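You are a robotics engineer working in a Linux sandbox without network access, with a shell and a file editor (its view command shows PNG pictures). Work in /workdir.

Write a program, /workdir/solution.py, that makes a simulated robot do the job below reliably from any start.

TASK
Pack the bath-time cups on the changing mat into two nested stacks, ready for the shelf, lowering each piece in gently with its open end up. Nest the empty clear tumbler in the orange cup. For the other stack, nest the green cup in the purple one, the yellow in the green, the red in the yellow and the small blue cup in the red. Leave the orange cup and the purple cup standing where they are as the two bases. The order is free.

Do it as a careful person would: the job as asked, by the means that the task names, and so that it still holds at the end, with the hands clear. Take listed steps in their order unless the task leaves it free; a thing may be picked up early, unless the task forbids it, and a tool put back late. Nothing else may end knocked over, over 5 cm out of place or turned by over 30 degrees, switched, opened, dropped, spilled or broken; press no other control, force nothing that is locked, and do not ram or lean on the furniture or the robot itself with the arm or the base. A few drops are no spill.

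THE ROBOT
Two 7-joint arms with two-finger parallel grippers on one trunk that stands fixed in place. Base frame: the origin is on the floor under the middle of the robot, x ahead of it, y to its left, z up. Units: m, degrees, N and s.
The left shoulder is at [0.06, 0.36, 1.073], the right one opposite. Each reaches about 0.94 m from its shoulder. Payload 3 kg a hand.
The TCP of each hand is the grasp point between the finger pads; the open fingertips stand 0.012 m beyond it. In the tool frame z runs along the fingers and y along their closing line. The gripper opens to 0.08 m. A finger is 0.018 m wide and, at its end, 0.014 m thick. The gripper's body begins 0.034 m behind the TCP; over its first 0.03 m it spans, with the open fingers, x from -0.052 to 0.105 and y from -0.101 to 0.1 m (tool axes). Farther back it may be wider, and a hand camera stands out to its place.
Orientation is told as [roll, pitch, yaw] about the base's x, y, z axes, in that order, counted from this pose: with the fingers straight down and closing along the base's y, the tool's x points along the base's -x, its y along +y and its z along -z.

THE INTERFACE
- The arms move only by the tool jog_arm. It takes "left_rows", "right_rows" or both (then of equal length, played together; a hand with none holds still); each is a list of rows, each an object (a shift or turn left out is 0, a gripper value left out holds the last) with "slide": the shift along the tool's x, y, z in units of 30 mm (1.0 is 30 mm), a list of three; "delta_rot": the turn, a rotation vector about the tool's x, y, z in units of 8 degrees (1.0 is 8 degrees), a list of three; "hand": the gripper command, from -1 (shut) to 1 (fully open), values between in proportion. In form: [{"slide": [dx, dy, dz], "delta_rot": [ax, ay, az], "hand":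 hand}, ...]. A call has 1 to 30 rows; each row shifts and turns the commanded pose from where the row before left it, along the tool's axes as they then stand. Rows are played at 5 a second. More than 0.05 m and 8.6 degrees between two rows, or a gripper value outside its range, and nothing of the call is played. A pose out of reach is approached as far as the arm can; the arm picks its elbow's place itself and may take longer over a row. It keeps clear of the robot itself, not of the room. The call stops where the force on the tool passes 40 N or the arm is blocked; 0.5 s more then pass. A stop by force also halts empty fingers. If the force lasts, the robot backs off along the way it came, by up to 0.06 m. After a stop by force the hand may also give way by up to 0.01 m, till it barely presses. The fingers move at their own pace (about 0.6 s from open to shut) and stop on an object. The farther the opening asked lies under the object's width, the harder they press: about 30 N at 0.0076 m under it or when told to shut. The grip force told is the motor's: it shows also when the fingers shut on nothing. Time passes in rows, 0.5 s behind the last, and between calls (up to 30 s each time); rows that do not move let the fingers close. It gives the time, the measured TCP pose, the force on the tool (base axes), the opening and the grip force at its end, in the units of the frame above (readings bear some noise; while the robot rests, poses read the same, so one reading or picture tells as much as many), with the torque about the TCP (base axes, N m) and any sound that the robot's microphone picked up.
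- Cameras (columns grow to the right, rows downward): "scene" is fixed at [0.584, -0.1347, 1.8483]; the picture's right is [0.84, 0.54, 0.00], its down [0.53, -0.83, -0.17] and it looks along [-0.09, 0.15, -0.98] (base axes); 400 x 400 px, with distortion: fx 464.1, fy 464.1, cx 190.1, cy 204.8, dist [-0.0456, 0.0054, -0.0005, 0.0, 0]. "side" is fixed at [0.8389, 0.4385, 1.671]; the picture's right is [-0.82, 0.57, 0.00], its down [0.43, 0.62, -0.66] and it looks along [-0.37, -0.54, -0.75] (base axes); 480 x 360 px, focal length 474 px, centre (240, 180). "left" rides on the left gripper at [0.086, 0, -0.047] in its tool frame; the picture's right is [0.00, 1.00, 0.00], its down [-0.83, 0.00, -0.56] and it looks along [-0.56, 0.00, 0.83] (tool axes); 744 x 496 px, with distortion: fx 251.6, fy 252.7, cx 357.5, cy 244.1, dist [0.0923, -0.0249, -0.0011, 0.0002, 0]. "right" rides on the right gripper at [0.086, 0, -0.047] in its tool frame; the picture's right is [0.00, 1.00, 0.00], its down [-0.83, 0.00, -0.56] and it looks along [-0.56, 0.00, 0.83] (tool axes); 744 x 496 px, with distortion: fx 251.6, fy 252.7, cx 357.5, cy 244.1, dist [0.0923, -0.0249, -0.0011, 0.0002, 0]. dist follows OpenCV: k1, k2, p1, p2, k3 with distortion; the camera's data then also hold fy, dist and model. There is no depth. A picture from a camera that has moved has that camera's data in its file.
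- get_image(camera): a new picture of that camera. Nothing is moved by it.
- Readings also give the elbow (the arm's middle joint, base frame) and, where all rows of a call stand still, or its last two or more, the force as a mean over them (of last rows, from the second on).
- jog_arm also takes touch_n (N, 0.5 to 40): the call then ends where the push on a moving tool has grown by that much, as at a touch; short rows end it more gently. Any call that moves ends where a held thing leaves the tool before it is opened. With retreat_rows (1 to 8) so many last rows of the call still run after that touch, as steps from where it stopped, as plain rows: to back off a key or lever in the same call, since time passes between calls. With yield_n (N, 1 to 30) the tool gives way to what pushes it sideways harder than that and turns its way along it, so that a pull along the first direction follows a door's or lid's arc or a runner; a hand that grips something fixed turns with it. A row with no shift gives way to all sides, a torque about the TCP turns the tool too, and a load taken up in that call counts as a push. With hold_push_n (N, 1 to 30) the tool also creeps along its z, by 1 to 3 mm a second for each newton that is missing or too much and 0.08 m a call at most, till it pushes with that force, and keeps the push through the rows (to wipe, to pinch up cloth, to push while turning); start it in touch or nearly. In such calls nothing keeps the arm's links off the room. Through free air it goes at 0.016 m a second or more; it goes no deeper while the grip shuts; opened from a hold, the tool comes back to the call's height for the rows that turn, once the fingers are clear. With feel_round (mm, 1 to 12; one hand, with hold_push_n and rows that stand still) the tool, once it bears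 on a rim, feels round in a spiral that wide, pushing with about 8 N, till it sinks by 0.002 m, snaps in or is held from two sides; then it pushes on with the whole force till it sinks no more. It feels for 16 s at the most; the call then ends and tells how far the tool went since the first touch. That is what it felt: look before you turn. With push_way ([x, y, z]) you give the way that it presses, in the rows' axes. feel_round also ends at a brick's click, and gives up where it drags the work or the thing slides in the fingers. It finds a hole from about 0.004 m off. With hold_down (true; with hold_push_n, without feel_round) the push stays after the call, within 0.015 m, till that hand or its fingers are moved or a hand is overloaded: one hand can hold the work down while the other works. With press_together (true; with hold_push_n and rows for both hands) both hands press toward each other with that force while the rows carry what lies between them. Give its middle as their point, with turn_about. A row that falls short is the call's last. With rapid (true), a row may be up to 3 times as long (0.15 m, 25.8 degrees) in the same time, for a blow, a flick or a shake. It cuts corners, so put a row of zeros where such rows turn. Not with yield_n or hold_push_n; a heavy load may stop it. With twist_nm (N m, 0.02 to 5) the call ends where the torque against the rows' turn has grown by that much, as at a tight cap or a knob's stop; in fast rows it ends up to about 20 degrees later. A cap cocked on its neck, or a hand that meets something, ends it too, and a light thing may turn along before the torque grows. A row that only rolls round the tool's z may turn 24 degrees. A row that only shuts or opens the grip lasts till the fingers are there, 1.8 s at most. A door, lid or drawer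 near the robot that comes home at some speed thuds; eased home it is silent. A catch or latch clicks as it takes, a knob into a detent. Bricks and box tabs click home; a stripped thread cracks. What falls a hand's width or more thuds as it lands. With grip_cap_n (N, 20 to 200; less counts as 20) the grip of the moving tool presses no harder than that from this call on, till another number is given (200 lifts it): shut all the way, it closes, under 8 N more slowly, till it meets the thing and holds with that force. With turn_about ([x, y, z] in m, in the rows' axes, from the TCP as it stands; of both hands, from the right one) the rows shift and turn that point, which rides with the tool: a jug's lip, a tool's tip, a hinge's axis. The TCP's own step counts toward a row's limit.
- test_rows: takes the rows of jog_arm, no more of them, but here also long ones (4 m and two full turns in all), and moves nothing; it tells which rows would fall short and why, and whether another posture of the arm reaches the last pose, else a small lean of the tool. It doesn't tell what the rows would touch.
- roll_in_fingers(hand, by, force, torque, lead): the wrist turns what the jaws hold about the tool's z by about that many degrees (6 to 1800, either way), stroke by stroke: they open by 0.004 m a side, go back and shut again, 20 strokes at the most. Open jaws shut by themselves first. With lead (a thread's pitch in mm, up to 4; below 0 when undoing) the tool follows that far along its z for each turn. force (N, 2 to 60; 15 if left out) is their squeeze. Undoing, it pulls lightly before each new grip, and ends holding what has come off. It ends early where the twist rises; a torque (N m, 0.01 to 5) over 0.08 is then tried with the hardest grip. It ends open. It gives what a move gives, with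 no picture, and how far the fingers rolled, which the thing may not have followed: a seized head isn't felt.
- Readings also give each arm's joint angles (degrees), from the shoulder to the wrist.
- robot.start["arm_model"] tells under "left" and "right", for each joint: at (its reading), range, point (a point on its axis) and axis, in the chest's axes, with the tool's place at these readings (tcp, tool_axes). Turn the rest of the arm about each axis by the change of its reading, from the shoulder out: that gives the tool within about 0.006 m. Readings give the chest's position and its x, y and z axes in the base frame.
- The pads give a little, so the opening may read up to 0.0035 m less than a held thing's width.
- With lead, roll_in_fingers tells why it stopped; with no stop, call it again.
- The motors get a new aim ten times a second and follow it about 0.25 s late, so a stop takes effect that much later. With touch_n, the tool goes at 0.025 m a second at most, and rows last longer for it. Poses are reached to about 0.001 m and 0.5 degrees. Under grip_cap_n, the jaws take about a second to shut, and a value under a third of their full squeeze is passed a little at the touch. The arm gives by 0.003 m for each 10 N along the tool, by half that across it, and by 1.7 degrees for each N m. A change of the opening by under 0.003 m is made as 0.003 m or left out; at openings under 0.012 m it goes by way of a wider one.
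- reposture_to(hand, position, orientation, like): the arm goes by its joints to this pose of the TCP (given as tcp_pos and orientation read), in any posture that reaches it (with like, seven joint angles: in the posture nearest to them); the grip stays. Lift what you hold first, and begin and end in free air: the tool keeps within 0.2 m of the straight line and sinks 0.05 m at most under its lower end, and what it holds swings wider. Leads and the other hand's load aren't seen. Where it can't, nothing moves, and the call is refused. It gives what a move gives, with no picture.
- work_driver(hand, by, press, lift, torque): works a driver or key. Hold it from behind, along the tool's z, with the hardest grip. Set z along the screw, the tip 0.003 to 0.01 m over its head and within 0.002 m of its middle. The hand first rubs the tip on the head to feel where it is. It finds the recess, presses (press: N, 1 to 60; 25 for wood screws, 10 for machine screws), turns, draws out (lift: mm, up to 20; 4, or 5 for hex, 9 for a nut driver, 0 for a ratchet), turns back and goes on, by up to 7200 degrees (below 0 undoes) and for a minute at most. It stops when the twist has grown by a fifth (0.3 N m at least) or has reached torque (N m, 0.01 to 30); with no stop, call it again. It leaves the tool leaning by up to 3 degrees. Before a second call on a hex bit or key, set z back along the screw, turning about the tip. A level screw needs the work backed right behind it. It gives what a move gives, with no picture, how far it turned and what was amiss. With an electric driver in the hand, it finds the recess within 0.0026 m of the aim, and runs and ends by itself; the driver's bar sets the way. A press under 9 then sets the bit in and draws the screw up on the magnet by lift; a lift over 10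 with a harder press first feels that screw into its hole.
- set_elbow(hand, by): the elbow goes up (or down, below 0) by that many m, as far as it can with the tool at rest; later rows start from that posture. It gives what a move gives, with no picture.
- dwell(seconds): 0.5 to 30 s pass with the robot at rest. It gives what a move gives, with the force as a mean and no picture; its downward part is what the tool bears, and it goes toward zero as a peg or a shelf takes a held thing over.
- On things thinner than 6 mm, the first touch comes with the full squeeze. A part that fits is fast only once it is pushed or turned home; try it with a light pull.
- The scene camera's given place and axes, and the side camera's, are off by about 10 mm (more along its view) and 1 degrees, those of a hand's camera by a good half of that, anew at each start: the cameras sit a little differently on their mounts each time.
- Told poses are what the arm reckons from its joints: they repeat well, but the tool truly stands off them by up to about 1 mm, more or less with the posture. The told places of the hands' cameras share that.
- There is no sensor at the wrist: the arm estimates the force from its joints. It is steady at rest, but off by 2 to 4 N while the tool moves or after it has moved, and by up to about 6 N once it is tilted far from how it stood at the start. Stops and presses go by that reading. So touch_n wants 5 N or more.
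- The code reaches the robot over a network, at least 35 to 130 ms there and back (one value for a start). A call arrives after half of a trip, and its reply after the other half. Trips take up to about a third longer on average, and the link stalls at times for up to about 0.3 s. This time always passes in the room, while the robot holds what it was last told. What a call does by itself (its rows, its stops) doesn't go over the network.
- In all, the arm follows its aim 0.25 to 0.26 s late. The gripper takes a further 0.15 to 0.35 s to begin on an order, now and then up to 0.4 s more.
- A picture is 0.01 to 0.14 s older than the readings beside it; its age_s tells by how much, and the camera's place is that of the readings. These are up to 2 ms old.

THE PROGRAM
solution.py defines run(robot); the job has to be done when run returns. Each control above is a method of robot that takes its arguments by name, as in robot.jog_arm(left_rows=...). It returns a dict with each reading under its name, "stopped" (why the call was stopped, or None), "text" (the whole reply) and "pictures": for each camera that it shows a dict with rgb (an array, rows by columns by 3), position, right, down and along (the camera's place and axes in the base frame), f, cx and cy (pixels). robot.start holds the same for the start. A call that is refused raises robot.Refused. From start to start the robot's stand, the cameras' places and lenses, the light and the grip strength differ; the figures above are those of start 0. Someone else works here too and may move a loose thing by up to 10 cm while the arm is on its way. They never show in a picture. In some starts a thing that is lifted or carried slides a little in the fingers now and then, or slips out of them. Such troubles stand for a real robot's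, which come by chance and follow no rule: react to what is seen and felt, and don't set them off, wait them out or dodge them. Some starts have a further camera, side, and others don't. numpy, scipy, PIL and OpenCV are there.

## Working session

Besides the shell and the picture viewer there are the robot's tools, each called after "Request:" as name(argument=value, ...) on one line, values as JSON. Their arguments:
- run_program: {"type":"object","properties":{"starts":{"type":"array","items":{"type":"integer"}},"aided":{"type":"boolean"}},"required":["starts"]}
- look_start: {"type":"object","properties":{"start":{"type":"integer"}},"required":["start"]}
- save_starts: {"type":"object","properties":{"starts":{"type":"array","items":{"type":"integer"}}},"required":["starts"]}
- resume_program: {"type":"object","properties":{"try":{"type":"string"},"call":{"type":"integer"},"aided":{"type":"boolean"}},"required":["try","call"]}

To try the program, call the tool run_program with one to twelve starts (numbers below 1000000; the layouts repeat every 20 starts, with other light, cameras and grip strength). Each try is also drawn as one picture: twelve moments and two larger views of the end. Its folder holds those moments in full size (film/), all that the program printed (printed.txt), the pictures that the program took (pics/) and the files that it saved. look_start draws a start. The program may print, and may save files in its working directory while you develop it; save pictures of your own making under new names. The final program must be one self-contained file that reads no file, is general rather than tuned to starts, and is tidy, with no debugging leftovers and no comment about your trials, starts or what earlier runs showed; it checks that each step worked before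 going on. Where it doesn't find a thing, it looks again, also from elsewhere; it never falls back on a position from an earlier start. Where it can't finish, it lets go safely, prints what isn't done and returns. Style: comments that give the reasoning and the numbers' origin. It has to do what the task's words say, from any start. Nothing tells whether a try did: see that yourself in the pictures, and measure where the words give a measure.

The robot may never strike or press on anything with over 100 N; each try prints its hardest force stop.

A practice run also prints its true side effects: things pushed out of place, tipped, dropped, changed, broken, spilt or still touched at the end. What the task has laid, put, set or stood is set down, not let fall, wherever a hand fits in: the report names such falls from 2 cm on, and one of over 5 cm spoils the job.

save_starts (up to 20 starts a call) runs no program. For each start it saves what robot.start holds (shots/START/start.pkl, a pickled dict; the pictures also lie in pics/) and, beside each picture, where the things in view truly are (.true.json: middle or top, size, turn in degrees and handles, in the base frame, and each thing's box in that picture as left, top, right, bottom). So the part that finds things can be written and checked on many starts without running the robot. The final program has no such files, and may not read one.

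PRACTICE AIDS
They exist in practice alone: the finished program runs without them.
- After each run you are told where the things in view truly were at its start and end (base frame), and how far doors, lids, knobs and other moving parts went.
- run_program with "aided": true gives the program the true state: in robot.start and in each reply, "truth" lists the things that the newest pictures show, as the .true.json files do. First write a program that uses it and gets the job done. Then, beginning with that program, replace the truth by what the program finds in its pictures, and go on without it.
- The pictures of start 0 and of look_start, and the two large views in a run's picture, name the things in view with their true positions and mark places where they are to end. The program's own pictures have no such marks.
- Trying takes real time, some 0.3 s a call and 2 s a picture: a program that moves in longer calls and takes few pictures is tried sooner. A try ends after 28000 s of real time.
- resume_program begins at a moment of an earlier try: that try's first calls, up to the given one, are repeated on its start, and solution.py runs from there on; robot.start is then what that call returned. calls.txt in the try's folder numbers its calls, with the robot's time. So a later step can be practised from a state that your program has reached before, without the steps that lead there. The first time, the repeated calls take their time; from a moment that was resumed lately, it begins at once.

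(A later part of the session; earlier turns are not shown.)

```bash
cd /workdir && ls && cat build.sh && wc -l p?_*.py && cat p1_head.py
```

```text
__pycache__
aided1.py
bak
bak2
bak3
brief.sh
build.sh
cal.pkl
col.py
col2.py
devaskew.py
devcfg.py
devdrop.py
devlog.py
ds.py
exp1.py
exp2.py
explib.py
final_019.py
fitdim.py
fitpad.py
kin.py
lib.py
lint.py
matprof.py
mont.py
mounts.pkl
p1_head.py
p2_vision.py
p3_search.py
p4_arm.py
p5_job.py
pics
runs
shots
sol_dev_009.py
solution.py
start0
summ.py
t_cal.py
t_doubt.py
t_handy.py
t_held.py
t_heldcup.py
t_mat.py
t_near.py
t_none.py
t_r2.py
t_right.py
t_share.py
t_share2.py
t_start.py
t_track.py
t_track2.py
t_tumb_dim.py
v30.py
view
#!/bin/bash
cd /workdir; cat p1_head.py p2_vision.py p3_search.py p4_arm.py p5_job.py "$@" > solution.py; python3 -m py_compile solution.py && python3 lint.py; wc -l solution.py
   51 p1_head.py
  303 p2_vision.py
  260 p3_search.py
  177 p4_arm.py
  570 p5_job.py
 1361 total
"""Packs the bath-time cups into two nested stacks.

One arm does the job. Its hand camera is first calibrated on the cups themselves; then each
piece is taken by its rim from outside, measured in the fingers, lowered into its outer cup
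and checked. Lengths are in m, angles in degrees and places in the base frame, unless noted.
"""
from functools import cached_property
from itertools import islice, product

import cv2
import numpy as np
from scipy.optimize import least_squares, minimize
from scipy.spatial.transform import Rotation

UP = np.array([0.0, 0.0, 1.0])
LEVEL = np.array([1.0, 1.0, 0.0])

# Every piece is a cut cone. Radius at the foot, radius at the rim and height, as measured
# from their outlines in the hand cameras' pictures.
SHAPES = {
    "orange": (0.0352, 0.0413, 0.040),
    "purple": (0.0322, 0.0378, 0.040),
    "green": (0.0292, 0.0343, 0.040),
    "yellow": (0.0262, 0.0308, 0.040),
    "red": (0.0232, 0.0273, 0.040),
    "blue": (0.0202, 0.0238, 0.040),
    "tumbler": (0.0258, 0.0315, 0.105),
}
CUPS = [name for name in SHAPES if name != "tumbler"]

# Inner piece: its outer cup. The tall tumbler goes first, out of the way of the small cups.
NESTS_IN = {"tumbler": "orange", "green": "purple", "yellow": "green", "red": "yellow", "blue": "red"}
# How far an inner foot comes to lie over the outer one: the tumbler stands on the orange
# cup's floor, the cups wedge in each other's walls.
SEAT_RISE = {name: 0.005 if name == "tumbler" else 0.010 for name in NESTS_IN}

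# A piece that leans by more than this has fallen over or sits askew; pictures tell a lean to about 3 degrees.
FALLEN = 8

# The force reading wanders by up to 4 N either way in motion, so a touch has to exceed 8 N.
TOUCH_N = 9
# The lightest grip there is; the pieces are thin plastic.
GRIP_N = 20


class Trouble(Exception):
    """A step did not end as it should."""


class DeadEnd(Trouble):
    """A piece cannot be found or reached, so trying again at once is of no use."""
```

```bash
cd /workdir && cat p5_job.py
```

```text
# The hand's tilts that are tried; beyond them its camera or wrist comes down on the mat.
TILTS = range(-55, 56, 5)


def sits_in(inner, outer):
    """Whether a piece is seated upright in its outer cup, within what a picture can tell."""
    offset = inner.foot - outer.foot - SEAT_RISE[inner.name] * UP
    play = 0.013 if inner.name == "tumbler" else 0.006
    return np.linalg.norm(offset[:2]) < play and abs(offset[2]) < 0.007 and inner.lean < FALLEN


def opening_for(name):
    """8 mm of room on each side of the rim, as far as the gripper opens."""
    return min(0.08, 2 * SHAPES[name][1] + 0.016)


def grip_depth(name, tilt):
    """How far under the rim the TCP goes.

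    A nested cup stands only 10 mm proud, so cups are held shallowly. The tumbler is held
    deeper, as far as its rim then stays 8 mm from the palm (34 mm behind the TCP).
    """
    if name != "tumbler":
        return 0.002
    angle = np.radians(abs(tilt))
    return np.clip((0.026 - SHAPES[name][1] * np.sin(angle)) / np.cos(angle), 0.002, 0.02)


def upright_tilt(axis):
    """The hand's tilt at which a held piece stands upright, from its axis in tool axes."""
    return np.degrees(np.arctan2(-axis[0], -axis[2]))


class Job:
    """What is known of the scene, and the steps of the job."""

    def __init__(self, robot):
        self.robot = robot
        self.arms = [Arm(robot, side) for side in ("left", "right")]  # the handier one first
        self.arm = None  # the one at work
        self.mat = None
        self.centre = None  # the middle of the cups, on the mat
        self.pieces = {}  # the pieces whose place is known, save the held one
        self.doubts = {}  # how far off those places may be
        self.held = None  # the piece in the fingers, in tool axes
        self.tried = []  # the grips that were tried; a new try had better come from another side

    # ---- What is where

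    @property
    def load(self):
        """The held piece in the base frame."""
        return self.held.carried(*self.arm.tool[:2])

    def hold(self, piece):
        place, axes, _ = self.arm.tool
        self.held = piece.carried(-place @ axes, axes.T)

    def nested(self, name):
        outer = NESTS_IN.get(name)
        return name in self.pieces and outer in self.pieces and sits_in(self.pieces[name], self.pieces[outer])

    def stacks(self):
        """The known cups, grouped as they stand in each other, outermost first."""
        stacks = []
        for name in CUPS:
            if self.nested(name):
                stacks[-1].append(self.pieces[name])
            elif name in self.pieces:
                stacks.append([self.pieces[name]])
        return stacks

    def besides(self, *names):
        return [piece for name, piece in self.pieces.items() if name not in names]

    def observe(self, view):
        """Brings the cups' places up to date from a view; returns the names of those it shows."""
        loads = [self.load] if self.held else []
        seen = set()
        for stack in self.stacks():
            others = self.besides(*(cup.name for cup in stack)) + loads
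            cups = sight(view, stack, others, 2)
            if not cups:
                continue
            # A sighting is weighed against the earlier ones, unless it shows that the cup was moved.
            shift = cups[0].foot - stack[0].foot
            old, new = self.doubts.get(stack[0].name, 1.0), view.doubt(cups[0].middle)
            weight = 1 if np.linalg.norm(shift) > 2 * np.hypot(old, new) else old ** 2 / (old ** 2 + new ** 2)
            for cup in stack:
                self.pieces[cup.name] = cup.shifted(weight * shift)
                self.doubts[cup.name] = max(np.sqrt(weight) * new, 0.002)
                seen.add(cup.name)
        return seen

    def take_bearings(self):
        """Places the cups roughly, from the first pictures or else with the arms drawn back."""
        tools = {arm.side: arm.tool for arm in self.arms}
        views = [View(picture, tool=tools.get(name)) for name, picture in self.robot.start["pictures"].items()]
        for heading in (0, 50, -50, None):
            cups = locate_cups(views)
            if len({cup.name for cup in cups}) >= 3:
                break
            if heading is None:
                raise Trouble("the cups are nowhere to be seen")
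            for arm in self.arms:
                arm.draw_in()
                arm.feel_to(Stance(arm.tool[0], heading, 20))
                views.append(arm.look())
            views.append(View(self.robot.get_image(camera="scene")["pictures"]["scene"]))
        self.mat = Mat(np.median([cup.foot[2] for cup in cups]))
        for name in {cup.name for cup in cups}:
            foot = np.median([cup.foot for cup in cups if cup.name == name], axis=0)
            self.pieces[name] = Piece(name, [*foot[:2], self.mat.floor])
        self.centre = np.mean([cup.foot for cup in self.pieces.values()], axis=0)

    def survey(self, target, turn=0):
        """Views of a spot on the mat from four sides, differing enough to calibrate on."""
        views = []
        for twist, tilt, distance in ((-50, -10, 0.27), (0, 10, 0.3), (60, -15, 0.27), (10, -25, 0.3)):
            aim = Stance(target, self.arm.bearing(target) + twist + turn, tilt)
            # The camera sits at [0.086, 0, -0.047] and looks along [-0.56, 0, 0.83] (tool axes).
            stance = aim.shifted(-aim.axes @ (np.array([0.086, 0, -0.047]) + distance * np.array([-0.56, 0, 0.83])))
            stance = stance.at_height(max(stance.place[2], self.mat.floor + 0.17))
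            # Where that is too near or too far for the arm, the wide lens makes up for a shift.
            outward = unit((target - self.arm.shoulder) * LEVEL)
            for shift in sorted(np.arange(-0.2, 0.21, 0.02), key=abs):
                shifted = stance.shifted(shift * outward)
                if self.arm.strain(shifted) < 0.3:
                    way = self.route(shifted)
                    if way:
                        self.arm.move(way, 0.04)
                        views.append(self.arm.look())
                    break
        return views

    def bring_in(self, arm):
        """Makes an arm the working one: parks the other, and calibrates this one's camera.

        Returns the views that were taken for that.
        """
        if arm is not self.arm:
            next(other for other in self.arms if other is not arm).draw_in()
            self.arm = arm
            arm.set_gap(0.08)
        views = []
        for turn in (0, 25, -25):
            if arm.mount is None:
                views += self.survey(self.centre, turn)
                arm.mount, rise = calibrate(views, self.stacks()) or (None, 0)
                self.mat.floor += rise
                self.centre += rise * UP
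                self.pieces = {name: piece.shifted(rise * UP) for name, piece in self.pieces.items()}
        if arm.mount is None:
            raise Trouble(f"the {arm.side} camera sees too little of the cups to be calibrated")
        return views

    def take_stock(self, views):
        """Enters all that a survey's views show; returns the names of those pieces."""
        seen = set().union(*(self.observe(view) for view in views))
        for name in SHAPES if views else []:
            if name in seen or self.find_in_outer(name, views) or self.find_anywhere(name, views):
                seen.add(name)
        return seen

    def seek(self, name, last_seen):
        """Forgets where a piece was and looks for it afresh, there and along the mat."""
        self.pieces.pop(name, None)
        lengthwise = 0.12 * np.cross(UP, self.mat.across)
        for target, turn in ((last_seen, 0), (self.centre + lengthwise, 25), (self.centre - lengthwise, -25)):
            if name in self.take_stock(self.survey(np.r_[target[:2], self.mat.floor], turn)):
                return
        raise DeadEnd(f"the {name} piece is not to be found on the mat")

    def find_anywhere(self, name, views):
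        """Whether a survey's views show a piece, standing or fallen; if so it is entered."""
        others = self.besides(name)
        if name == "tumbler":
            # Over several views the tumbler scores about 0.25 or more. Chance edges give up to 0.13 for
            # a standing one, and 0.18 for a fallen one, which has more poses to fit them with.
            standing, score = find_tumbler(views, Piece(name, self.centre), 0.35, others)
            piece = standing if score > 0.16 else None
            if score < 0.22 and name not in self.pieces:
                fallen, score = find_fallen_tumbler(views, self.centre, others)
                piece = fallen if score > 0.21 else piece
        else:
            piece = find_cup(views, name, self.centre, others)
        if piece:
            stands = piece.lean < FALLEN and abs(piece.foot[2] - self.mat.floor) < 0.006
            self.pieces[name] = Piece(name, [*piece.middle[:2], self.mat.floor]) if stands else piece
            self.doubts.pop(name, None)
        return piece is not None

    def find_in_outer(self, name, views):
        """Whether views show a piece in its outer cup; if so it is entered as it sits there."""
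        outer = self.pieces.get(NESTS_IN.get(name))
        if outer is None:
            return False
        seated = Piece(name, outer.foot + SEAT_RISE[name] * UP)
        if name == "tumbler":
            tumbler, score = find_tumbler(views, seated, 0.014, self.besides(name))
            if score > 0.15:
                self.pieces[name] = tumbler
            return score > 0.15
        fits = [fit_cups([view], [seated], self.besides(name), 5) for view in views]
        (cup,), share, count = max(fits, key=lambda fit: fit[2])
        found = share > 0.65 and count >= 20 and sits_in(cup, outer)
        if found:
            # Where a wedged cup sits is known better than one picture tells it.
            self.pieces[name] = seated
        return found

    # ---- Planning

    def room(self, stance, gap, handled=None, beside_fingers=(), held=None):
        """The least distance of the hand, and what it holds, from the mat and the other pieces."""
        hand, fingers = stance.to_base(HAND), stance.to_base(finger_points(gap).reshape(-1, 3))
        if held:
            fingers = np.vstack([fingers, stance.to_base(held.surface())])
        both = np.vstack([hand, fingers])
        return min([self.mat.distance(both).min()]
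                   + [piece.distance(hand if piece.name in beside_fingers else both).min()
                      for piece in self.besides(handled)])

    def route(self, goal):
        """The lowest way to a stance that clears everything by 15 mm and is in reach, or None."""
        start = self.arm.stance
        for height in min(start.place[2], goal.place[2]) + np.arange(0, 0.25, 0.015):
            first, second = (end.at_height(max(height, end.place[2])) for end in (start, goal))
            if all(self.room(stance, self.arm.gap, held=self.held) > 0.015
                   for stance in [first, *self.arm.between(first, second, 0.015, 7)]):
                return [first, second, goal] if self.arm.can_follow([first, second, goal]) else None
        return None

    def cost(self, arm, stance, name, beside_fingers=()):
        """How awkward it is to come to a stance along the fingers, and to rise from it."""
        strain = max(arm.strain(stance), arm.strain(stance.shifted(0.06 * UP)), arm.strain(stance.backed(0.06)))
        if strain > 1:
            return np.inf
        room = min(self.room(stance.backed(back), opening_for(name), name, beside_fingers) for back in (0, 0.03))
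        # Places are known to 2 or 3 mm; 20 mm of room is ample.
        if room < 0.003:
            return np.inf
        tries = sum(np.linalg.norm(grip.place - stance.place) < 0.02
                    and abs(wrapped(grip.heading - stance.heading)) < 35 for grip in self.tried)
        return strain ** 2 + 2 * max(0, 1 - room / 0.02) ** 2 + abs(arm.twist(stance)) / 400 + tries

    def stacked_with(self, cup):
        return [piece.name for piece in self.besides() if np.linalg.norm((piece.foot - cup.foot)[:2]) < 0.015]

    def plans(self, arm, name, outer):
        """Ways to move a piece into a cup, best first: (cost, stance at the grip, stance at the seat).

        The pieces are round, so the hand may turn between the two, but it keeps its tilt.
        """
        piece, seat = self.pieces[name], Piece(name, outer.foot + SEAT_RISE[name] * UP)
        stack, headings, plans = self.stacked_with(outer), np.arange(-180, 180, 10), []
        for tilt in TILTS:
            grips, seats = ([Stance(end.rim - grip_depth(name, tilt) * end.axis, heading, tilt) for heading in headings]
                            for end in (piece, seat))
            seat_costs = np.array([self.cost(arm, stance, name, stack) for stance in seats])
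            for grip in grips if np.isfinite(seat_costs).any() else []:
                # A tilted fingertip stops on the outer rim sooner, which the tall tumbler needn't mind.
                costs = (self.cost(arm, grip, name) + seat_costs + np.abs(wrapped(headings - grip.heading)) / 150
                         + (tilt / (45 if name == "tumbler" else 25)) ** 2)
                if np.isfinite(costs.min()):
                    plans.append((costs.min(), grip, seats[costs.argmin()]))
        return sorted(plans, key=lambda plan: plan[0])

    def righting_plans(self, arm, piece):
        """Ways to grip a fallen piece square to its axis, as plans: best are those that take least tilt to raise it."""
        headings = piece.azimuth + np.arange(0, 360, 15 if piece.lean > 180 - FALLEN else 180)
        plans = []
        for depth in np.arange(0.004, piece.height, 0.016):
            for heading, tilt in product(headings, TILTS):
                grip = Stance(piece.rim - depth * piece.axis, heading, tilt).backed(0.005)
                cost = (self.cost(arm, grip, piece.name, self.stacked_with(piece))
                        + (upright_tilt(piece.axis @ grip.axes) / 25) ** 2 + depth / 0.02)
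                if np.isfinite(cost) and piece.distance(grip.to_base(HAND)).min() > 0.003:
                    plans.append((cost, grip, grip))
        return sorted(plans, key=lambda plan: plan[0])

    def rank_arms(self):
        """Puts first the arm that best reaches the cups: each is planned into the most central one."""
        central = min(self.pieces.values(), key=lambda cup: np.linalg.norm(cup.foot - self.centre))
        first, second = (sum(min([20] + [plan[0] for plan in self.plans(arm, name, central)])
                             for name in self.pieces if name in NESTS_IN) for arm in self.arms)
        # Near ties keep the order, so that the choice doesn't hang on a few rough millimetres.
        if 1.3 * second + 1 < first:
            self.arms.reverse()

    # ---- Handling

    def hover(self, name):
        """Opens the hand over a piece, as the best plan has it that can be followed; changes arms if need be."""
        for arm in sorted(self.arms, key=lambda arm: arm is not self.arm):
            piece, outer = self.pieces[name], self.pieces[NESTS_IN[name]]
            plans = self.righting_plans(arm, piece) if piece.lean > FALLEN else self.plans(arm, name, outer)
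            if plans:
                self.bring_in(arm)
            for _, grip, seat in plans[:40]:
                way = self.route(grip.backed(0.065))
                if way and arm.can_follow([*way, grip, grip.shifted(0.06 * UP), seat.shifted(0.05 * UP), seat]):
                    self.tried.append(grip)
                    arm.move(way)
                    arm.set_gap(opening_for(name))
                    return grip, seat
        raise DeadEnd(f"neither hand finds a way to grip the {name} piece")

    def track(self, name):
        """Looks at the piece that the hand is coming to; returns how far it is from where it was."""
        before, view = self.pieces[name], self.arm.look()
        seen = self.observe(view)
        if name == "tumbler":
            # In a single view the tumbler scores 0.16 or more, and chance edges up to as much.
            near, near_score = find_tumbler([view], before, 0.01, self.besides(name))
            far, far_score = find_tumbler([view], before, 0.11, self.besides(name))
            moved = far_score > max(near_score + 0.06, 0.2)
            if moved or near_score > 0.13:
                self.pieces[name] = far if moved else near
                seen.add(name)
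        if name not in seen:
            raise Trouble(f"the {name} piece is not where it was")
        return self.pieces[name].rim - before.rim

    def reach_for(self, name):
        """Brings the open fingers round a piece's rim; returns the stance planned for its seat.

        It is looked at from above, with the fingertips just short of it, and between them,
        for someone may shift it at any time.
        """
        # Views differ by 3 mm on a cup's place, and by 7 mm on the tumbler's when they are nearly level.
        moved = 0.012 if name == "tumbler" else 0.005
        for _ in range(6):
            grip, seat = self.hover(name)
            top = self.pieces[name].surface()[:, 2].max()
            for back in (min((top + 0.007 + grip.tip_depth - grip.place[2]) / -grip.axes[2, 2], 0.05), 0, None):
                shift = self.track(name)
                if np.linalg.norm(shift) > moved:
                    break
                grip = grip.shifted(shift)
                if back is None:
                    # Closing centres the piece between the pads; across them the hand has to.
                    if np.linalg.norm(self.arm.tool[0] - grip.place) > 0.003:
                        self.arm.feel_to(grip)
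                    return seat
                if self.arm.feel_to(grip.backed(back), 0.004 if back == 0 else 0.005) > 0.004:
                    self.arm.move([self.arm.stance.backed(0.03)], 0.01)
                    self.track(name)
                    break
        raise Trouble(f"the fingers don't get round the {name} piece")

    def feel_load(self):
        """Checks by the opening that the piece is in the fingers; the pads give by up to 4 mm."""
        # Fingers that hardly press are still on their way, as just after a slip.
        if self.arm.grip_force < GRIP_N / 4:
            self.arm.set_gap(0)
        if not 2 * self.held.foot_radius - 0.005 < self.arm.gap < 2 * self.held.rim_radius + 0.004:
            name, self.held = self.held.name, None
            # They may have pinched its wall, and mustn't take it along when they rise.
            self.arm.set_gap(opening_for(name))
            raise Trouble(f"the {name} piece is not in the fingers")

    def look_at_load(self):
        """Measures how the piece now lies in the fingers; returns the view and the cups it shows."""
        self.feel_load()
        view = self.arm.look()
        if self.held.name == "tumbler":
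            piece = find_held_tumbler(view, self.load, self.besides())
        else:
            (piece,), share, _ = fit_cups([view], [self.load], self.besides(), 5)
            if share < 0.6:
                raise Trouble(f"the {piece.name} cup lies oddly in the fingers")
        self.hold(piece)
        return view, self.observe(view)

    def take(self, name):
        self.arm.set_gap(0)
        self.hold(self.pieces.pop(name))
        self.feel_load()
        self.arm.move([self.arm.stance.shifted(0.025 * UP)], 0.01)
        self.look_at_load()

    def stance_with_foot_at(self, foot, heading):
        """The stance that holds the piece upright with its foot at a place."""
        tilt, upright = self.arm.stance.tilt, upright_tilt(self.held.axis)
        # A lean of up to 4 degrees is within what a picture can tell, and does no harm.
        stance = Stance(foot, heading, upright if abs(upright - tilt) > 4 else tilt)
        return stance.shifted(-stance.axes @ self.held.foot)

    def carry_to(self, goal):
        way = self.route(goal)
        if not way:
            raise Trouble(f"there is no way to carry the {self.held.name} piece")
        self.arm.move(way, 0.02)

    def seat_stance(self, outer, planned):
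        """The stance that seats the held piece, as it now lies in the fingers."""
        name = self.held.name
        seat = self.stance_with_foot_at(outer.foot + SEAT_RISE[name] * UP, planned.heading)
        if abs(seat.tilt - planned.tilt) > 12 or self.room(seat, opening_for(name), None, self.stacked_with(outer)) < 0:
            raise Trouble(f"the {name} piece has swung too far in the fingers")
        return seat

    def lower_in(self, name, planned):
        """Carries the held piece over its outer cup and lowers it till it is all but seated."""
        outer = self.pieces[NESTS_IN[name]]
        for _ in range(5):
            over = self.seat_stance(outer, planned).shifted((outer.height - SEAT_RISE[name] + 0.02) * UP)
            self.carry_to(over)
            view, seen = self.look_at_load()
            outer = self.pieces[outer.name]
            if outer.name not in seen and match_cup(view, outer, [*self.besides(outer.name), self.load], 3)[3] > 35:
                raise Trouble(f"the {outer.name} cup is not where it was")
            # The foot has about 4 mm of room in the outer rim; a small error is taken up on the way.
            seat = self.seat_stance(outer, planned)
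            if np.linalg.norm((seat.place - over.place)[:2]) > 0.005 or abs(seat.tilt - over.tilt) > 1:
                continue
            self.arm.move([seat.at_height(over.place[2] - 0.008)], 0.005)
            # The fingertips stop over the outer rim, so as not to drag it when they open: its height is
            # known to 2 mm and theirs to 1 mm. The piece then has about 8 mm left to settle.
            self.arm.feel_to(seat.at_height(max(seat.place[2], outer.rim[2] + seat.tip_depth + 0.003)), 0.003)
            self.look_at_load()
            if self.load.foot[2] - outer.foot[2] - SEAT_RISE[name] < 0.015:
                return
            if self.load.lean > FALLEN:
                raise Trouble(f"the {name} piece has caught on the {outer.name} cup's rim")
        raise Trouble(f"the {name} piece doesn't go into the {outer.name} cup")

    def let_go(self):
        """Opens and draws back; returns where the piece was left."""
        piece, self.held = self.load, None
        self.arm.set_gap(opening_for(piece.name))
        self.arm.move([self.arm.stance.backed(0.05)], 0.01)
        return piece

    def free_stances(self):
        """Stances that hold the piece 20 mm over a free spot among the cups, best first.

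        It is to stand if the hand can bring it well within its tipping angle. Else it is to lie
        so that the next grip can do that: 7 is the cost of a grip that takes 60 degrees of tilt.
        """
        here, name, options = self.arm.stance, self.held.name, []
        tipping = np.degrees(np.arctan2(self.held.foot_radius, self.held.height / 2))
        spots = np.array([spot for spot in self.centre + grid(0.2, 0.025)
                          if all(other.distance(spot) > self.held.rim_radius + 0.02 for other in self.besides())])
        for tilt, turn in product(TILTS, range(-180, 180, 30)):
            stance = Stance(np.zeros(3), here.heading + turn, tilt)
            piece = self.held.carried(stance.place, stance.axes)
            error = piece.lean if piece.lean < 0.65 * tipping else 50 + abs(piece.lean - 87)
            options += [((error / 5) ** 2 + abs(turn) / 90 + np.linalg.norm(place - here.place) / 0.1, stance, place)
                        for place in spots - piece.underside if error < 80]
        for _, stance, place in sorted(options, key=lambda option: option[0]):
            stance = stance.shifted(place)
            piece = self.held.carried(stance.place, stance.axes)
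            if (self.cost(self.arm, stance, name) > 1.5 or self.mat.distance(piece.surface()).min() < -0.001
                    or any(other.distance(piece.surface()).min() < 0.02 for other in self.besides())):
                continue
            lying = Piece.resting(name, piece.underside, 87, piece.azimuth)
            if piece.lean < tipping or any(plan[0] < 7 for plan in self.righting_plans(self.arm, lying)):
                yield stance.shifted(0.02 * UP)

    def put_down(self):
        """Lowers the held piece where it is till it touches, and lets go; returns where it was left."""
        self.arm.feel_to(self.arm.stance.shifted((self.mat.floor - self.load.underside[2]) * UP), 0.003)
        return self.let_go()

    def set_aside(self):
        """Sets the held piece down on a free spot, as nearly upright as the hand can; returns where."""
        for _ in range(3):
            way = next(filter(None, map(self.route, islice(self.free_stances(), 40))), None)
            if not way:
                raise Trouble(f"there is no room to set the {self.held.name} piece down")
            self.arm.move(way, 0.02)
            expected = self.load
            self.look_at_load()
            if np.linalg.norm(self.load.foot - expected.foot) < 0.008:
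                break
        return self.put_down()

    def nest(self, name):
        seat = self.reach_for(name)
        self.take(name)
        self.lower_in(name, seat)
        self.let_go()
        view = self.arm.look()
        self.find_in_outer(name, [view])
        self.observe(view)
        if not self.nested(name):
            raise Trouble(f"the {name} piece doesn't sit in the {NESTS_IN[name]} cup")

    def stand_up(self, name):
        """Stands a fallen piece up, or lays one that is upside down on its side; returns where."""
        self.reach_for(name)
        self.take(name)
        return self.set_aside()

    def clear_hand(self):
        """Leaves the hand empty, open and well above the pieces, whatever it was at."""
        if self.held:
            try:
                self.feel_load()
                self.set_aside()
            except Trouble as trouble:
                print(trouble)
        if self.held:
            self.put_down()
        if self.arm:
            stance = self.arm.stance
            self.arm.play(self.arm.rows([stance.at_height(max(stance.place[2], self.mat.floor + 0.2))], 0.02, 7))
            self.arm.set_gap(0.08)

    def see_to(self, name):
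        """Nests one piece, looking afresh and trying again after any trouble."""
        last_seen, outer = self.centre, NESTS_IN[name]
        for attempt in range(10):
            try:
                self.bring_in(self.arms[0])
                if attempt or name not in self.pieces:
                    self.seek(name, last_seen)
                if outer not in self.pieces:
                    self.seek(outer, self.centre)
                if self.pieces[name].lean > FALLEN:
                    last_seen = self.stand_up(name).foot
                    continue
                if not self.nested(name):
                    self.nest(name)
                return
            except Trouble as trouble:
                print(trouble)
                last_seen = self.pieces[name].foot if name in self.pieces else self.arm.tool[0]
                self.clear_hand()
                if isinstance(trouble, DeadEnd):
                    return

    def review(self):
        """Looks at everything once more, and forgets the pieces that are not seen."""
        self.bring_in(self.arms[0])
        seen = self.take_stock(self.survey(self.centre))
        self.pieces = {name: piece for name, piece in self.pieces.items() if name in seen}

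    def undone(self):
        return [name for name in NESTS_IN if not self.nested(name)]

    def run(self):
        self.take_bearings()
        self.rank_arms()
        views = self.bring_in(self.arms[0])
        self.take_stock(views)
        self.mat.find_sides(views, [stack[0] for stack in self.stacks()])
        for _ in range(2):
            for name in self.undone():
                # A cup that has yet to be lifted must stay empty.
                if NESTS_IN[name] not in self.undone():
                    self.see_to(name)
            self.review()
            if not self.undone():
                return


def run(robot):
    job = Job(robot)
    for step in (job.run, job.clear_hand):
        try:
            step()
        except Trouble as trouble:
            print(trouble)
    undone = ", ".join(f"{name} in {NESTS_IN[name]}" for name in job.undone())
    print(f"Not done: {undone}." if undone else "Both stacks are nested.")
```

```bash
cd /workdir && cat p4_arm.py
```

```text
def box_faces(x, y, z, step):
    """Points on the faces of a box, at most a step apart."""
    lines = [np.linspace(low, high, int(np.ceil((high - low) / step)) + 1) for low, high in (x, y, z)]
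    points = np.stack(np.meshgrid(*lines, indexing="ij"), -1)
    on_face = np.ones(points.shape[:3], bool)
    on_face[1:-1, 1:-1, 1:-1] = False
    return points[on_face]


# The hand without its fingers, in tool axes, from its given span and its pictures:
# palm, plug at its back, camera, the camera's stalk, wrist.
HAND = np.vstack([box_faces((-0.028, 0.028), (-0.102, 0.102), (-0.094, -0.034), 0.015),
                  box_faces((-0.053, -0.028), (-0.018, 0.018), (-0.08, -0.034), 0.012),
                  box_faces((0.075, 0.105), (-0.016, 0.016), (-0.075, -0.034), 0.012),
                  box_faces((0.03, 0.075), (-0.008, 0.008), (-0.09, -0.06), 0.016),
                  box_faces((-0.05, 0.05), (-0.05, 0.05), (-0.26, -0.1), 0.035)])


def tool_axes(orientation):
    """The tool's axes as columns, from roll, pitch and yaw as the robot tells them."""
    return Rotation.from_euler("xyz", orientation, degrees=True).as_matrix() @ np.diag([-1.0, 1.0, -1.0])


def wrapped(angle):
    return (angle + 180) % 360 - 180


class Stance:
    """A pose of the hand with its closing line level.

    The fingers lean by tilt from straight down, toward the heading; the camera rides behind.
    """

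    def __init__(self, place, heading, tilt):
        self.place, self.heading, self.tilt = np.array(place, float), heading, tilt
        self.axes = tool_axes([0, -tilt, heading])

    def shifted(self, shift):
        return Stance(self.place + shift, self.heading, self.tilt)

    def backed(self, distance):
        """Drawn back along the fingers."""
        return self.shifted(-distance * self.axes[:, 2])

    def at_height(self, height):
        return self.shifted((height - self.place[2]) * UP)

    def to_base(self, points):
        return points @ self.axes.T + self.place

    @property
    def tip_depth(self):
        """How far the fingertips' lowest corner (tool x 9 mm, z 12 mm) lies under the TCP."""
        return np.abs(self.axes[2]) @ [0.009, 0, 0.012]


class Arm:
    """One arm with its gripper and camera."""

    def __init__(self, robot, side):
        self.robot, self.side, self.reading = robot, side, robot.start
        self.shoulder = np.add(robot.start["chest position"], robot.start["arm_model"][side]["point"][1])
        self.first_place = self.tool[0]
        self.mount = None  # how the camera truly sits, once it is calibrated

    @property
    def tool(self):
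        """The TCP's place, the tool's axes and the opening."""
        place, orientation, gap = (self.reading[f"{self.side}_{key}"]
                                   for key in ("tcp_pos", "orientation", "finger_gap"))
        return np.array(place), tool_axes(orientation), gap

    @property
    def gap(self):
        return self.tool[2]

    @property
    def grip_force(self):
        return self.reading[f"{self.side}_grip_force"]

    @property
    def stance(self):
        place, axes, _ = self.tool
        heading, tilt = np.arctan2(-axes[0, 1], axes[1, 1]), np.arctan2(-axes[2, 0], -axes[2, 2])
        return Stance(place, np.degrees(heading), np.degrees(tilt))

    def bearing(self, place):
        return np.degrees(np.arctan2(*(place - self.shoulder)[1::-1]))

    def twist(self, stance):
        """How far the hand is turned from facing away from the shoulder."""
        return wrapped(stance.heading - self.bearing(stance.place))

    def strain(self, stance):
        """0 where the arm takes a stance at ease, 1 near its limits.

        By the arm's model the wrist lies 0.207 m behind the TCP and 0.088 m aside, and gets
        0.213 to 0.719 m from the shoulder. A hand twisted much past a right angle brings
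        the forearm low and the wrist near its stops.
        """
        flange = stance.backed(0.207).place - self.shoulder
        along = flange @ stance.axes[:, 2]
        reach = np.hypot(along, np.linalg.norm(flange - along * stance.axes[:, 2]) - 0.088)
        return max((reach - 0.685) / 0.025, (0.27 - reach) / 0.035, (abs(self.twist(stance)) - 85) / 22, 0)

    def between(self, start, goal, step, turn):
        """Stances from start to goal, at most a step and a turn apart, that never wind the wrist round."""
        swing = self.twist(goal) - self.twist(start) + wrapped(self.bearing(goal.place) - self.bearing(start.place))
        tilting = goal.tilt - start.tilt
        count = int(np.ceil(max(np.linalg.norm(goal.place - start.place) / step, np.hypot(swing, tilting) / turn, 1)))
        return [Stance(start.place + share * (goal.place - start.place), start.heading + share * swing,
                       start.tilt + share * tilting) for share in np.arange(1, count + 1) / count]

    def rows(self, way, step, turn):
        """The rows that lead through the stances of a way."""
        place, axes, _ = self.tool
        last, rows = self.stance, []
        for goal in way:
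            for stance in self.between(last, goal, step, turn):
                rotation = Rotation.from_matrix(axes.T @ stance.axes).as_rotvec(degrees=True)
                # A hand that was knocked askew is righted over several rows, within their limit.
                rotation *= min(1, (turn + 1) / (np.linalg.norm(rotation) + 1e-9))
                slide = (stance.place - place) @ axes
                rows.append({"slide": (slide / 0.03).tolist(), "delta_rot": (rotation / 8).tolist()})
                place, axes = stance.place, axes @ Rotation.from_rotvec(rotation, degrees=True).as_matrix()
            last = goal
        return rows

    def can_follow(self, way):
        try:
            reply = self.robot.test_rows(**{f"{self.side}_rows": self.rows(way, 0.2, 45)})
        except self.robot.Refused:
            return False
        return "every row is in reach" in reply["text"]

    def play(self, rows, **options):
        """Plays rows, 30 to a call; returns why they were stopped, if they were."""
        for first in range(0, len(rows), 30):
            try:
                self.reading = self.robot.jog_arm(**{f"{self.side}_rows": rows[first:first + 30]}, **options)
            except self.robot.Refused as refusal:
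                raise Trouble(f"a move was refused: {refusal}") from refusal
            if self.reading["stopped"]:
                return self.reading["stopped"]
        return None

    def move(self, way, step=0.03):
        """Goes through free air."""
        stopped = self.play(self.rows(way, step, 7))
        if stopped or np.linalg.norm(self.tool[0] - way[-1].place) > 0.008:
            raise Trouble(f"the hand didn't arrive: {stopped or 'out of reach'}")

    def feel_to(self, goal, step=0.004):
        """Goes slowly till it is there or touches something; returns how far it fell short."""
        self.play(self.rows([goal], step, 3), touch_n=TOUCH_N)
        return np.linalg.norm(self.tool[0] - goal.place)

    def draw_in(self):
        """Gets out of the other arm's way: rises to its first height and goes back before its shoulder.

        A wall may stand close beside the robot, so the hand keeps within the shoulders' span
        (or where it began) and feels its way.
        """
        x, y, z = self.first_place
        outward = np.sign(self.shoulder[1])
        rest = [min(x, self.shoulder[0] + 0.3), outward * max(outward * y, abs(self.shoulder[1]) - 0.11), z]
        self.feel_to(self.stance.at_height(z), 0.005)
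        self.feel_to(Stance(rest, 0, 0), 0.005)

    def set_gap(self, gap):
        self.play([{"hand": gap / 0.04 - 1}], grip_cap_n=GRIP_N)

    def look(self):
        picture = self.robot.get_image(camera=self.side)["pictures"][self.side]
        return View(picture, np.zeros(6) if self.mount is None else self.mount, self.tool)
```

```bash
cd /workdir && cat p2_vision.py
```

```text
def unit(vectors):
    return vectors / (np.linalg.norm(vectors, axis=-1, keepdims=True) + 1e-12)


def turned(vectors, rotation_vector):
    return Rotation.from_rotvec(rotation_vector).apply(vectors)


class Piece:
    """A cup or the tumbler: the middle of its foot, and its axis from foot to rim."""

    def __init__(self, name, foot, axis=UP):
        self.name = name
        self.foot = np.array(foot, float)
        self.axis = unit(np.array(axis, float))
        self.foot_radius, self.rim_radius, self.height = SHAPES[name]

    @classmethod
    def resting(cls, name, spot, lean, azimuth):
        """The piece leaning toward an azimuth, its middle over a spot and its lowest point level with it."""
        axis = Rotation.from_euler("yz", [lean, azimuth], degrees=True).apply(UP)
        piece = cls(name, np.zeros(3), axis)
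        return piece.shifted(spot - piece.underside)

    @property
    def rim(self):
        return self.foot + self.height * self.axis

    @property
    def middle(self):
        return self.foot + self.height / 2 * self.axis

    @property
    def underside(self):
        """The point under its middle that is level with its lowest one."""
        return np.r_[self.middle[:2], self.surface()[:, 2].min()]

    @property
    def lean(self):
        """Degrees off upright."""
        return np.degrees(np.arccos(np.clip(self.axis[2], -1, 1)))

    @property
    def azimuth(self):
        return np.degrees(np.arctan2(self.axis[1], self.axis[0]))

    def shifted(self, shift):
        return Piece(self.name, self.foot + shift, self.axis)

    def carried(self, place, axes):
        """The piece as seen from outside the frame that it is given in."""
        return Piece(self.name, place + axes @ self.foot, axes @ self.axis)

    @property
    def frame(self):
        """Two directions across the piece and its axis, as rows."""
        across = unit(np.cross(self.axis, [1, 0, 0] if abs(self.axis[0]) < 0.8 else [0, 1, 0]))
        return np.array([across, np.cross(self.axis, across), self.axis])

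    def surface(self):
        """Rings of points round the piece, from foot to rim."""
        angles = np.arange(16) * np.pi / 8
        ring = np.c_[np.cos(angles), np.sin(angles)] @ self.frame[:2]
        return np.vstack(np.linspace(self.foot + self.foot_radius * ring, self.rim + self.rim_radius * ring, 4))

    def distance(self, points):
        """Distance of points from the piece taken as solid; below 0 inside it."""
        along = (points - self.foot) @ self.axis
        off_axis = np.linalg.norm(points - self.foot - along[..., None] * self.axis, axis=-1)
        side = off_axis - np.interp(along, [0, self.height], [self.foot_radius, self.rim_radius])
        end = np.maximum(-along, along - self.height)
        return np.where((side > 0) & (end > 0), np.hypot(side, end), np.maximum(side, end))


def colour_labels(balanced):
    """Index into CUPS for each pixel, -1 where it has no cup's colour."""
    hue, saturation, value = cv2.split(cv2.cvtColor(balanced, cv2.COLOR_RGB2HSV))
    hue = (hue + 30) % 360 - 30
    # In shade the warm colours drift toward red, so their borders follow the brightness.
    # They lie midway between the hues measured on the red, orange and yellow cups.
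    red_end = np.interp(value, [0.15, 0.35, 0.5, 1.0], [5, 9.5, 12, 14])
    orange_end = np.interp(value, [0.07, 0.17, 0.35, 0.6, 1.0], [11, 17, 26, 29, 35])
    # The mat's shadows are brownish and take on a near cup's tint, so dark and warm colours need
    # more saturation to count; bright ones need less, for sheen pales the cups' walls.
    warm = saturation > np.interp(value, [0.2, 0.5, 0.75], [0.56, 0.47, 0.27])
    cool = saturation > np.interp(value, [0.3, 0.65], [0.25, 0.13])
    regions = {
        "red": warm & (hue > -15) & (hue < red_end),
        "orange": warm & (hue >= red_end) & (hue < orange_end),
        "yellow": warm & (hue >= orange_end) & (hue < 62),
        "green": cool & (hue > 85) & (hue < 160),
        "blue": cool & (hue > 190) & (hue < 240),
        "purple": cool & (hue > 252) & (hue < 315),
    }
    labels = np.full(hue.shape, -1, np.int8)
    for name, region in regions.items():
        labels[region & (value > 0.05)] = CUPS.index(name)
    return labels


def finger_points(gap):
    """Corners of the two fingers in tool axes: 14 mm thick at the tip, 26 mm at the root."""
    return np.array([[[x, side * (gap / 2 + depth * thick), z]
                      for z, thick in ((0.012, 0.014), (-0.004, 0.015), (-0.02, 0.022), (-0.034, 0.026))
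                      for x in (-0.01, 0.0, 0.01) for depth in (0, 0.5, 1)] for side in (-1, 1)])


class View:
    """One picture with its camera. For a hand's camera, tool is (place, axes, opening)."""

    def __init__(self, picture, mount=np.zeros(6), tool=None):
        self.told_position = np.array(picture["position"], float)
        self.told_axes = np.array([picture["right"], picture["down"], picture["along"]], float)
        self.focal = np.array([picture["f"], picture.get("fy", picture["f"])], float)
        self.centre = np.array([picture["cx"], picture["cy"]], float)
        self.dist = np.array(picture.get("dist", np.zeros(5)), float)
        self.tool = tool
        self.set_mount(mount)

        # The mat is the largest bright, pale thing in view: it serves as white.
        smooth = cv2.GaussianBlur(np.asarray(picture["rgb"], np.float32), (0, 0), 0.8)
        coarse = smooth[::4, ::4].reshape(-1, 3)
        brightness = coarse.max(1)
        pale = coarse.min(1) >= 0.7 * brightness
        if pale.sum() < 50:
            pale[:] = True
        white = np.median(coarse[pale & (brightness >= np.percentile(brightness[pale], 60))], axis=0)
        self.image = (smooth / np.maximum(white, 1)).astype(np.float32)
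        self.labels = colour_labels(self.image)

        self.clear = np.ones(self.labels.shape, np.float32)
        if tool is not None:
            place, axes, gap = tool
            palm = np.array([[x, y, -0.033] for x in (-0.03, 0.0) for y in np.linspace(-0.1, 0.1, 9)])
            for part in (*finger_points(gap), palm):
                pixels = self.project(part @ axes.T + place)
                cv2.fillConvexPoly(self.clear, cv2.convexHull(pixels.astype(np.int32)), 0)
        self.clear = cv2.erode(self.clear, np.ones((9, 9)), borderValue=0)

    def set_mount(self, mount):
        """mount: how the camera truly sits, as a shift and a turn in its told axes."""
        self.position = self.told_position + mount[:3] @ self.told_axes
        self.axes = Rotation.from_rotvec(mount[3:]).as_matrix().T @ self.told_axes

    def project(self, points):
        """Pixels of points; those far outside the field come out far outside the picture."""
        local = (points - self.position) @ self.axes.T
        depth = np.maximum(local[..., 2], 1e-4)
        x, y = local[..., 0] / depth, local[..., 1] / depth
        k1, k2, p1, p2, k3 = self.dist
        # The lens polynomial folds back beyond the picture's corners (r = 1.8).
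        r2 = np.minimum(x * x + y * y, 3.3)
        gain = 1 + r2 * (k1 + r2 * (k2 + r2 * k3))
        bent = np.stack([x * gain + p2 * r2, y * gain + p1 * r2], -1)
        bent += 2 * np.clip(p2 * x + p1 * y, -0.01, 0.01)[..., None] * np.stack([x, y], -1)
        return np.clip(bent * self.focal + self.centre, -5000, 5000)

    def rays(self, pixels):
        matrix = np.array([[self.focal[0], 0, self.centre[0]], [0, self.focal[1], self.centre[1]], [0, 0, 1]])
        flat = cv2.undistortPoints(np.asarray(pixels, float).reshape(-1, 1, 2), matrix, self.dist)[:, 0]
        return unit(np.c_[flat, np.ones(len(flat))] @ self.axes)

    def doubt(self, point):
        """How far off a place on the mat is, if a pixel and 1 mm of height are."""
        sight_line = point - self.position
        level, drop = np.linalg.norm(sight_line[:2]), max(-sight_line[2], 0.01)
        doubt = ((level ** 2 + drop ** 2) / self.focal[0] + 0.001 * level) / drop
        # A grazing view fixes the outline itself poorly, too: at 10 mm the error is twice that.
        return doubt * (1 + doubt / 0.01)

    @staticmethod
    def sample(image, pixels):
        """Values of an image at an array (rows, columns, 2) of pixels; 0 outside it."""
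        return cv2.remap(image, pixels.astype(np.float32), None, cv2.INTER_LINEAR)

    @cached_property
    def edges(self):
        """Direction of edges as a doubled angle, of length 0 in grain and 1 on any clear edge.

        Counting faint and strong edges alike lets the tumbler's stand up to those behind it.
        """
        logged = np.log(self.image + 0.1)
        dx, dy = cv2.Sobel(logged, -1, 1, 0), cv2.Sobel(logged, -1, 0, 1)
        xx, yy, xy = (dx * dx).sum(2), (dy * dy).sum(2), (dx * dy).sum(2)
        grain = np.median((xx + yy)[self.image[..., 1] >= np.median(self.image[..., 1])])
        return (np.dstack([xx - yy, 2 * xy]) / (xx + yy + 3 * grain + 1e-4)[..., None]).astype(np.float32)


def outline(view, piece, shifts=np.zeros((1, 3)), count=48):
    """The lines of a piece as a view sees it, for each of several shifts of the piece.

    Returns points, their pixels, outward normals in the picture, and which points show.
    An opaque cup shows its silhouette; the tumbler shows its whole rim and foot as well.
    """
    frame, feet = piece.frame, piece.foot + shifts
    eye = (view.position - feet) @ frame.T
    taper = (piece.rim_radius - piece.foot_radius) / piece.height
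    bearing = np.arctan2(eye[:, 1], eye[:, 0])[:, None]
    # The wall faces the eye within this angle of the eye's bearing, and grazes there.
    cosine = ((piece.foot_radius + taper * eye[:, 2]) / (np.hypot(eye[:, 0], eye[:, 1]) + 1e-9))[:, None]
    graze = np.arccos(np.clip(cosine, -1, 1))

    ring = (np.arange(count) + 0.5) * 2 * np.pi / count - np.pi
    steps = int(count * piece.height / (2 * np.pi * piece.rim_radius))
    line = (np.arange(steps) + 0.5) / steps
    ones = np.ones((len(feet), 1))
    angle = bearing + np.hstack([ones * ring, ones * ring[::2], graze + 0 * line, -graze + 0 * line])
    level = np.r_[np.ones(count), np.zeros(count // 2), line, line] * piece.height
    on_wall = np.arange(len(level)) >= count + count // 2
    facing = np.abs(angle - bearing) < graze
    cap_facing = np.where(level > 0, eye[:, 2:] > piece.height, eye[:, 2:] < 0)
    shows = np.where(on_wall, np.abs(cosine) < 1, (facing != cap_facing) | (piece.name == "tumbler"))

    radial = np.stack([np.cos(angle), np.sin(angle), 0 * angle], -1) @ frame
    points = (feet[:, None] + level[:, None] * piece.axis
              + (piece.foot_radius + taper * level)[:, None] * radial)
    tangents = np.where(on_wall[:, None], piece.axis + taper * radial, np.cross(piece.axis, radial))
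    pixels = view.project(points)
    normals = unit(view.project(points + 1e-4 * tangents) - pixels)[..., ::-1] * [1, -1]
    outward = pixels - view.project(piece.middle + shifts)[:, None]
    normals *= np.where((normals * outward).sum(-1) < 0, -1, 1)[..., None]
    return points, pixels, normals, shows & (view.sample(view.clear, pixels) > 0.99)


def unhidden(view, points, others):
    """Which points the camera sees past the other pieces (marched in 4 mm steps)."""
    march = points[:, None] + unit(view.position - points)[:, None] * np.arange(0, 0.2, 0.004)[:, None]
    seen = np.ones(len(points), bool)
    for other in others:
        seen &= other.distance(march).min(1) > 0.0015
    return seen


def find_borders(view, region, pixels, normals, reach):
    """Where a region (0 to 1) ends along each outward normal, within reach pixels.

    Returns the border's pixels, set on the steepest change of colour, and which were found.
    """
    offsets = np.arange(-reach - 4, reach + 4.1, 0.5)
    lines = pixels[:, None] + normals[:, None] * offsets[:, None]
    inside = view.sample(region, lines)
    step_shape = np.r_[np.ones(6), 0, -np.ones(6)][None] / 6
    step = cv2.filter2D(inside, -1, step_shape) * (np.abs(offsets) <= reach)
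    best = np.argmax(np.minimum(step, 0.8) - 0.01 * np.abs(offsets) + 0.1 * step, axis=1)
    slope = np.linalg.norm(np.gradient(view.sample(view.image, lines), axis=1), axis=2)
    weight = slope * (np.abs(offsets - offsets[best, None]) <= 3)
    weight = np.maximum(weight - 0.5 * weight.max(1, keepdims=True), 0) + 1e-12
    # The lens's blur lets the bright mat eat about half a pixel into what is darker.
    borders = pixels + normals * ((weight * offsets).sum(1) / weight.sum(1) + 0.55)[:, None]
    return borders, step[np.arange(len(best)), best] > 0.6


def match_cup(view, cup, others, reach):
    """Pairs the cup's expected outline with its colour's border in the picture.

    Returns the paired points, border pixels and normals, and how many points should show.
    """
    points, pixels, normals, shows = (part[0] for part in outline(view, cup))
    shows = shows & unhidden(view, points, others)
    region = (view.labels == CUPS.index(cup.name)).astype(np.float32)
    borders, found = find_borders(view, region, pixels, normals, reach)
    keep = shows & found & (view.sample(view.clear, borders[None])[0] > 0.99)
    return points[keep], borders[keep], normals[keep], shows.sum()


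def misfit(view, points, borders, normals):
    return ((view.project(points) - borders) * normals).sum(1)


def fit_cups(views, cups, others=(), freedom=3):
    """Fits one cup, or a stack as one body, to its outlines in some views.

    freedom: 2 slides it, 3 also lifts it, 5 also leans it.
    Returns the cups, the share of their outlines that the pictures confirm, and that count.
    """
    # A border confirms the outline within 1.5 px, or within 3 mm where that is more.
    tolerance = np.clip(min(0.003 * view.focal[0] / np.linalg.norm(cups[-1].middle - view.position)
                            for view in views), 1.5, 8)
    for reach in (14, 8, max(3, round(tolerance))):
        matches = [(view, *match_cup(view, cup, [*others, *(c for c in cups if c is not cup)], reach))
                   for view in views for cup in cups]
        pairs = [match[:4] for match in matches if len(match[1])]
        if sum(len(pair[1]) for pair in pairs) < 8:
            return cups, 0.0, 0
        pivot, across = cups[-1].middle, cups[-1].frame[:2]

        def moved(change, points):
            change = np.r_[change, np.zeros(5 - freedom)]
            return turned(points - pivot, change[3:] @ across) + pivot + change[:3]

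        def residuals(change):
            # The weak pull to the last pose (1 px for 10 mm or 10 degrees) steadies short arcs.
            return np.concatenate([misfit(view, moved(change, points), *border) for view, points, *border in pairs]
                                  + [change / [0.01, 0.01, 0.01, 0.17, 0.17][:freedom]])

        result = least_squares(residuals, np.zeros(freedom), loss="cauchy", f_scale=reach / 4,
                               x_scale=[0.001, 0.001, 0.001, 0.03, 0.03][:freedom], max_nfev=12)
        ends = [moved(result.x, np.array([cup.foot, cup.rim])) for cup in cups]
        cups = [Piece(cup.name, foot, rim - foot) for cup, (foot, rim) in zip(cups, ends)]
    confirmed = int((np.abs(result.fun[:-freedom]) < tolerance).sum())
    return cups, confirmed / sum(match[4] for match in matches), confirmed
```

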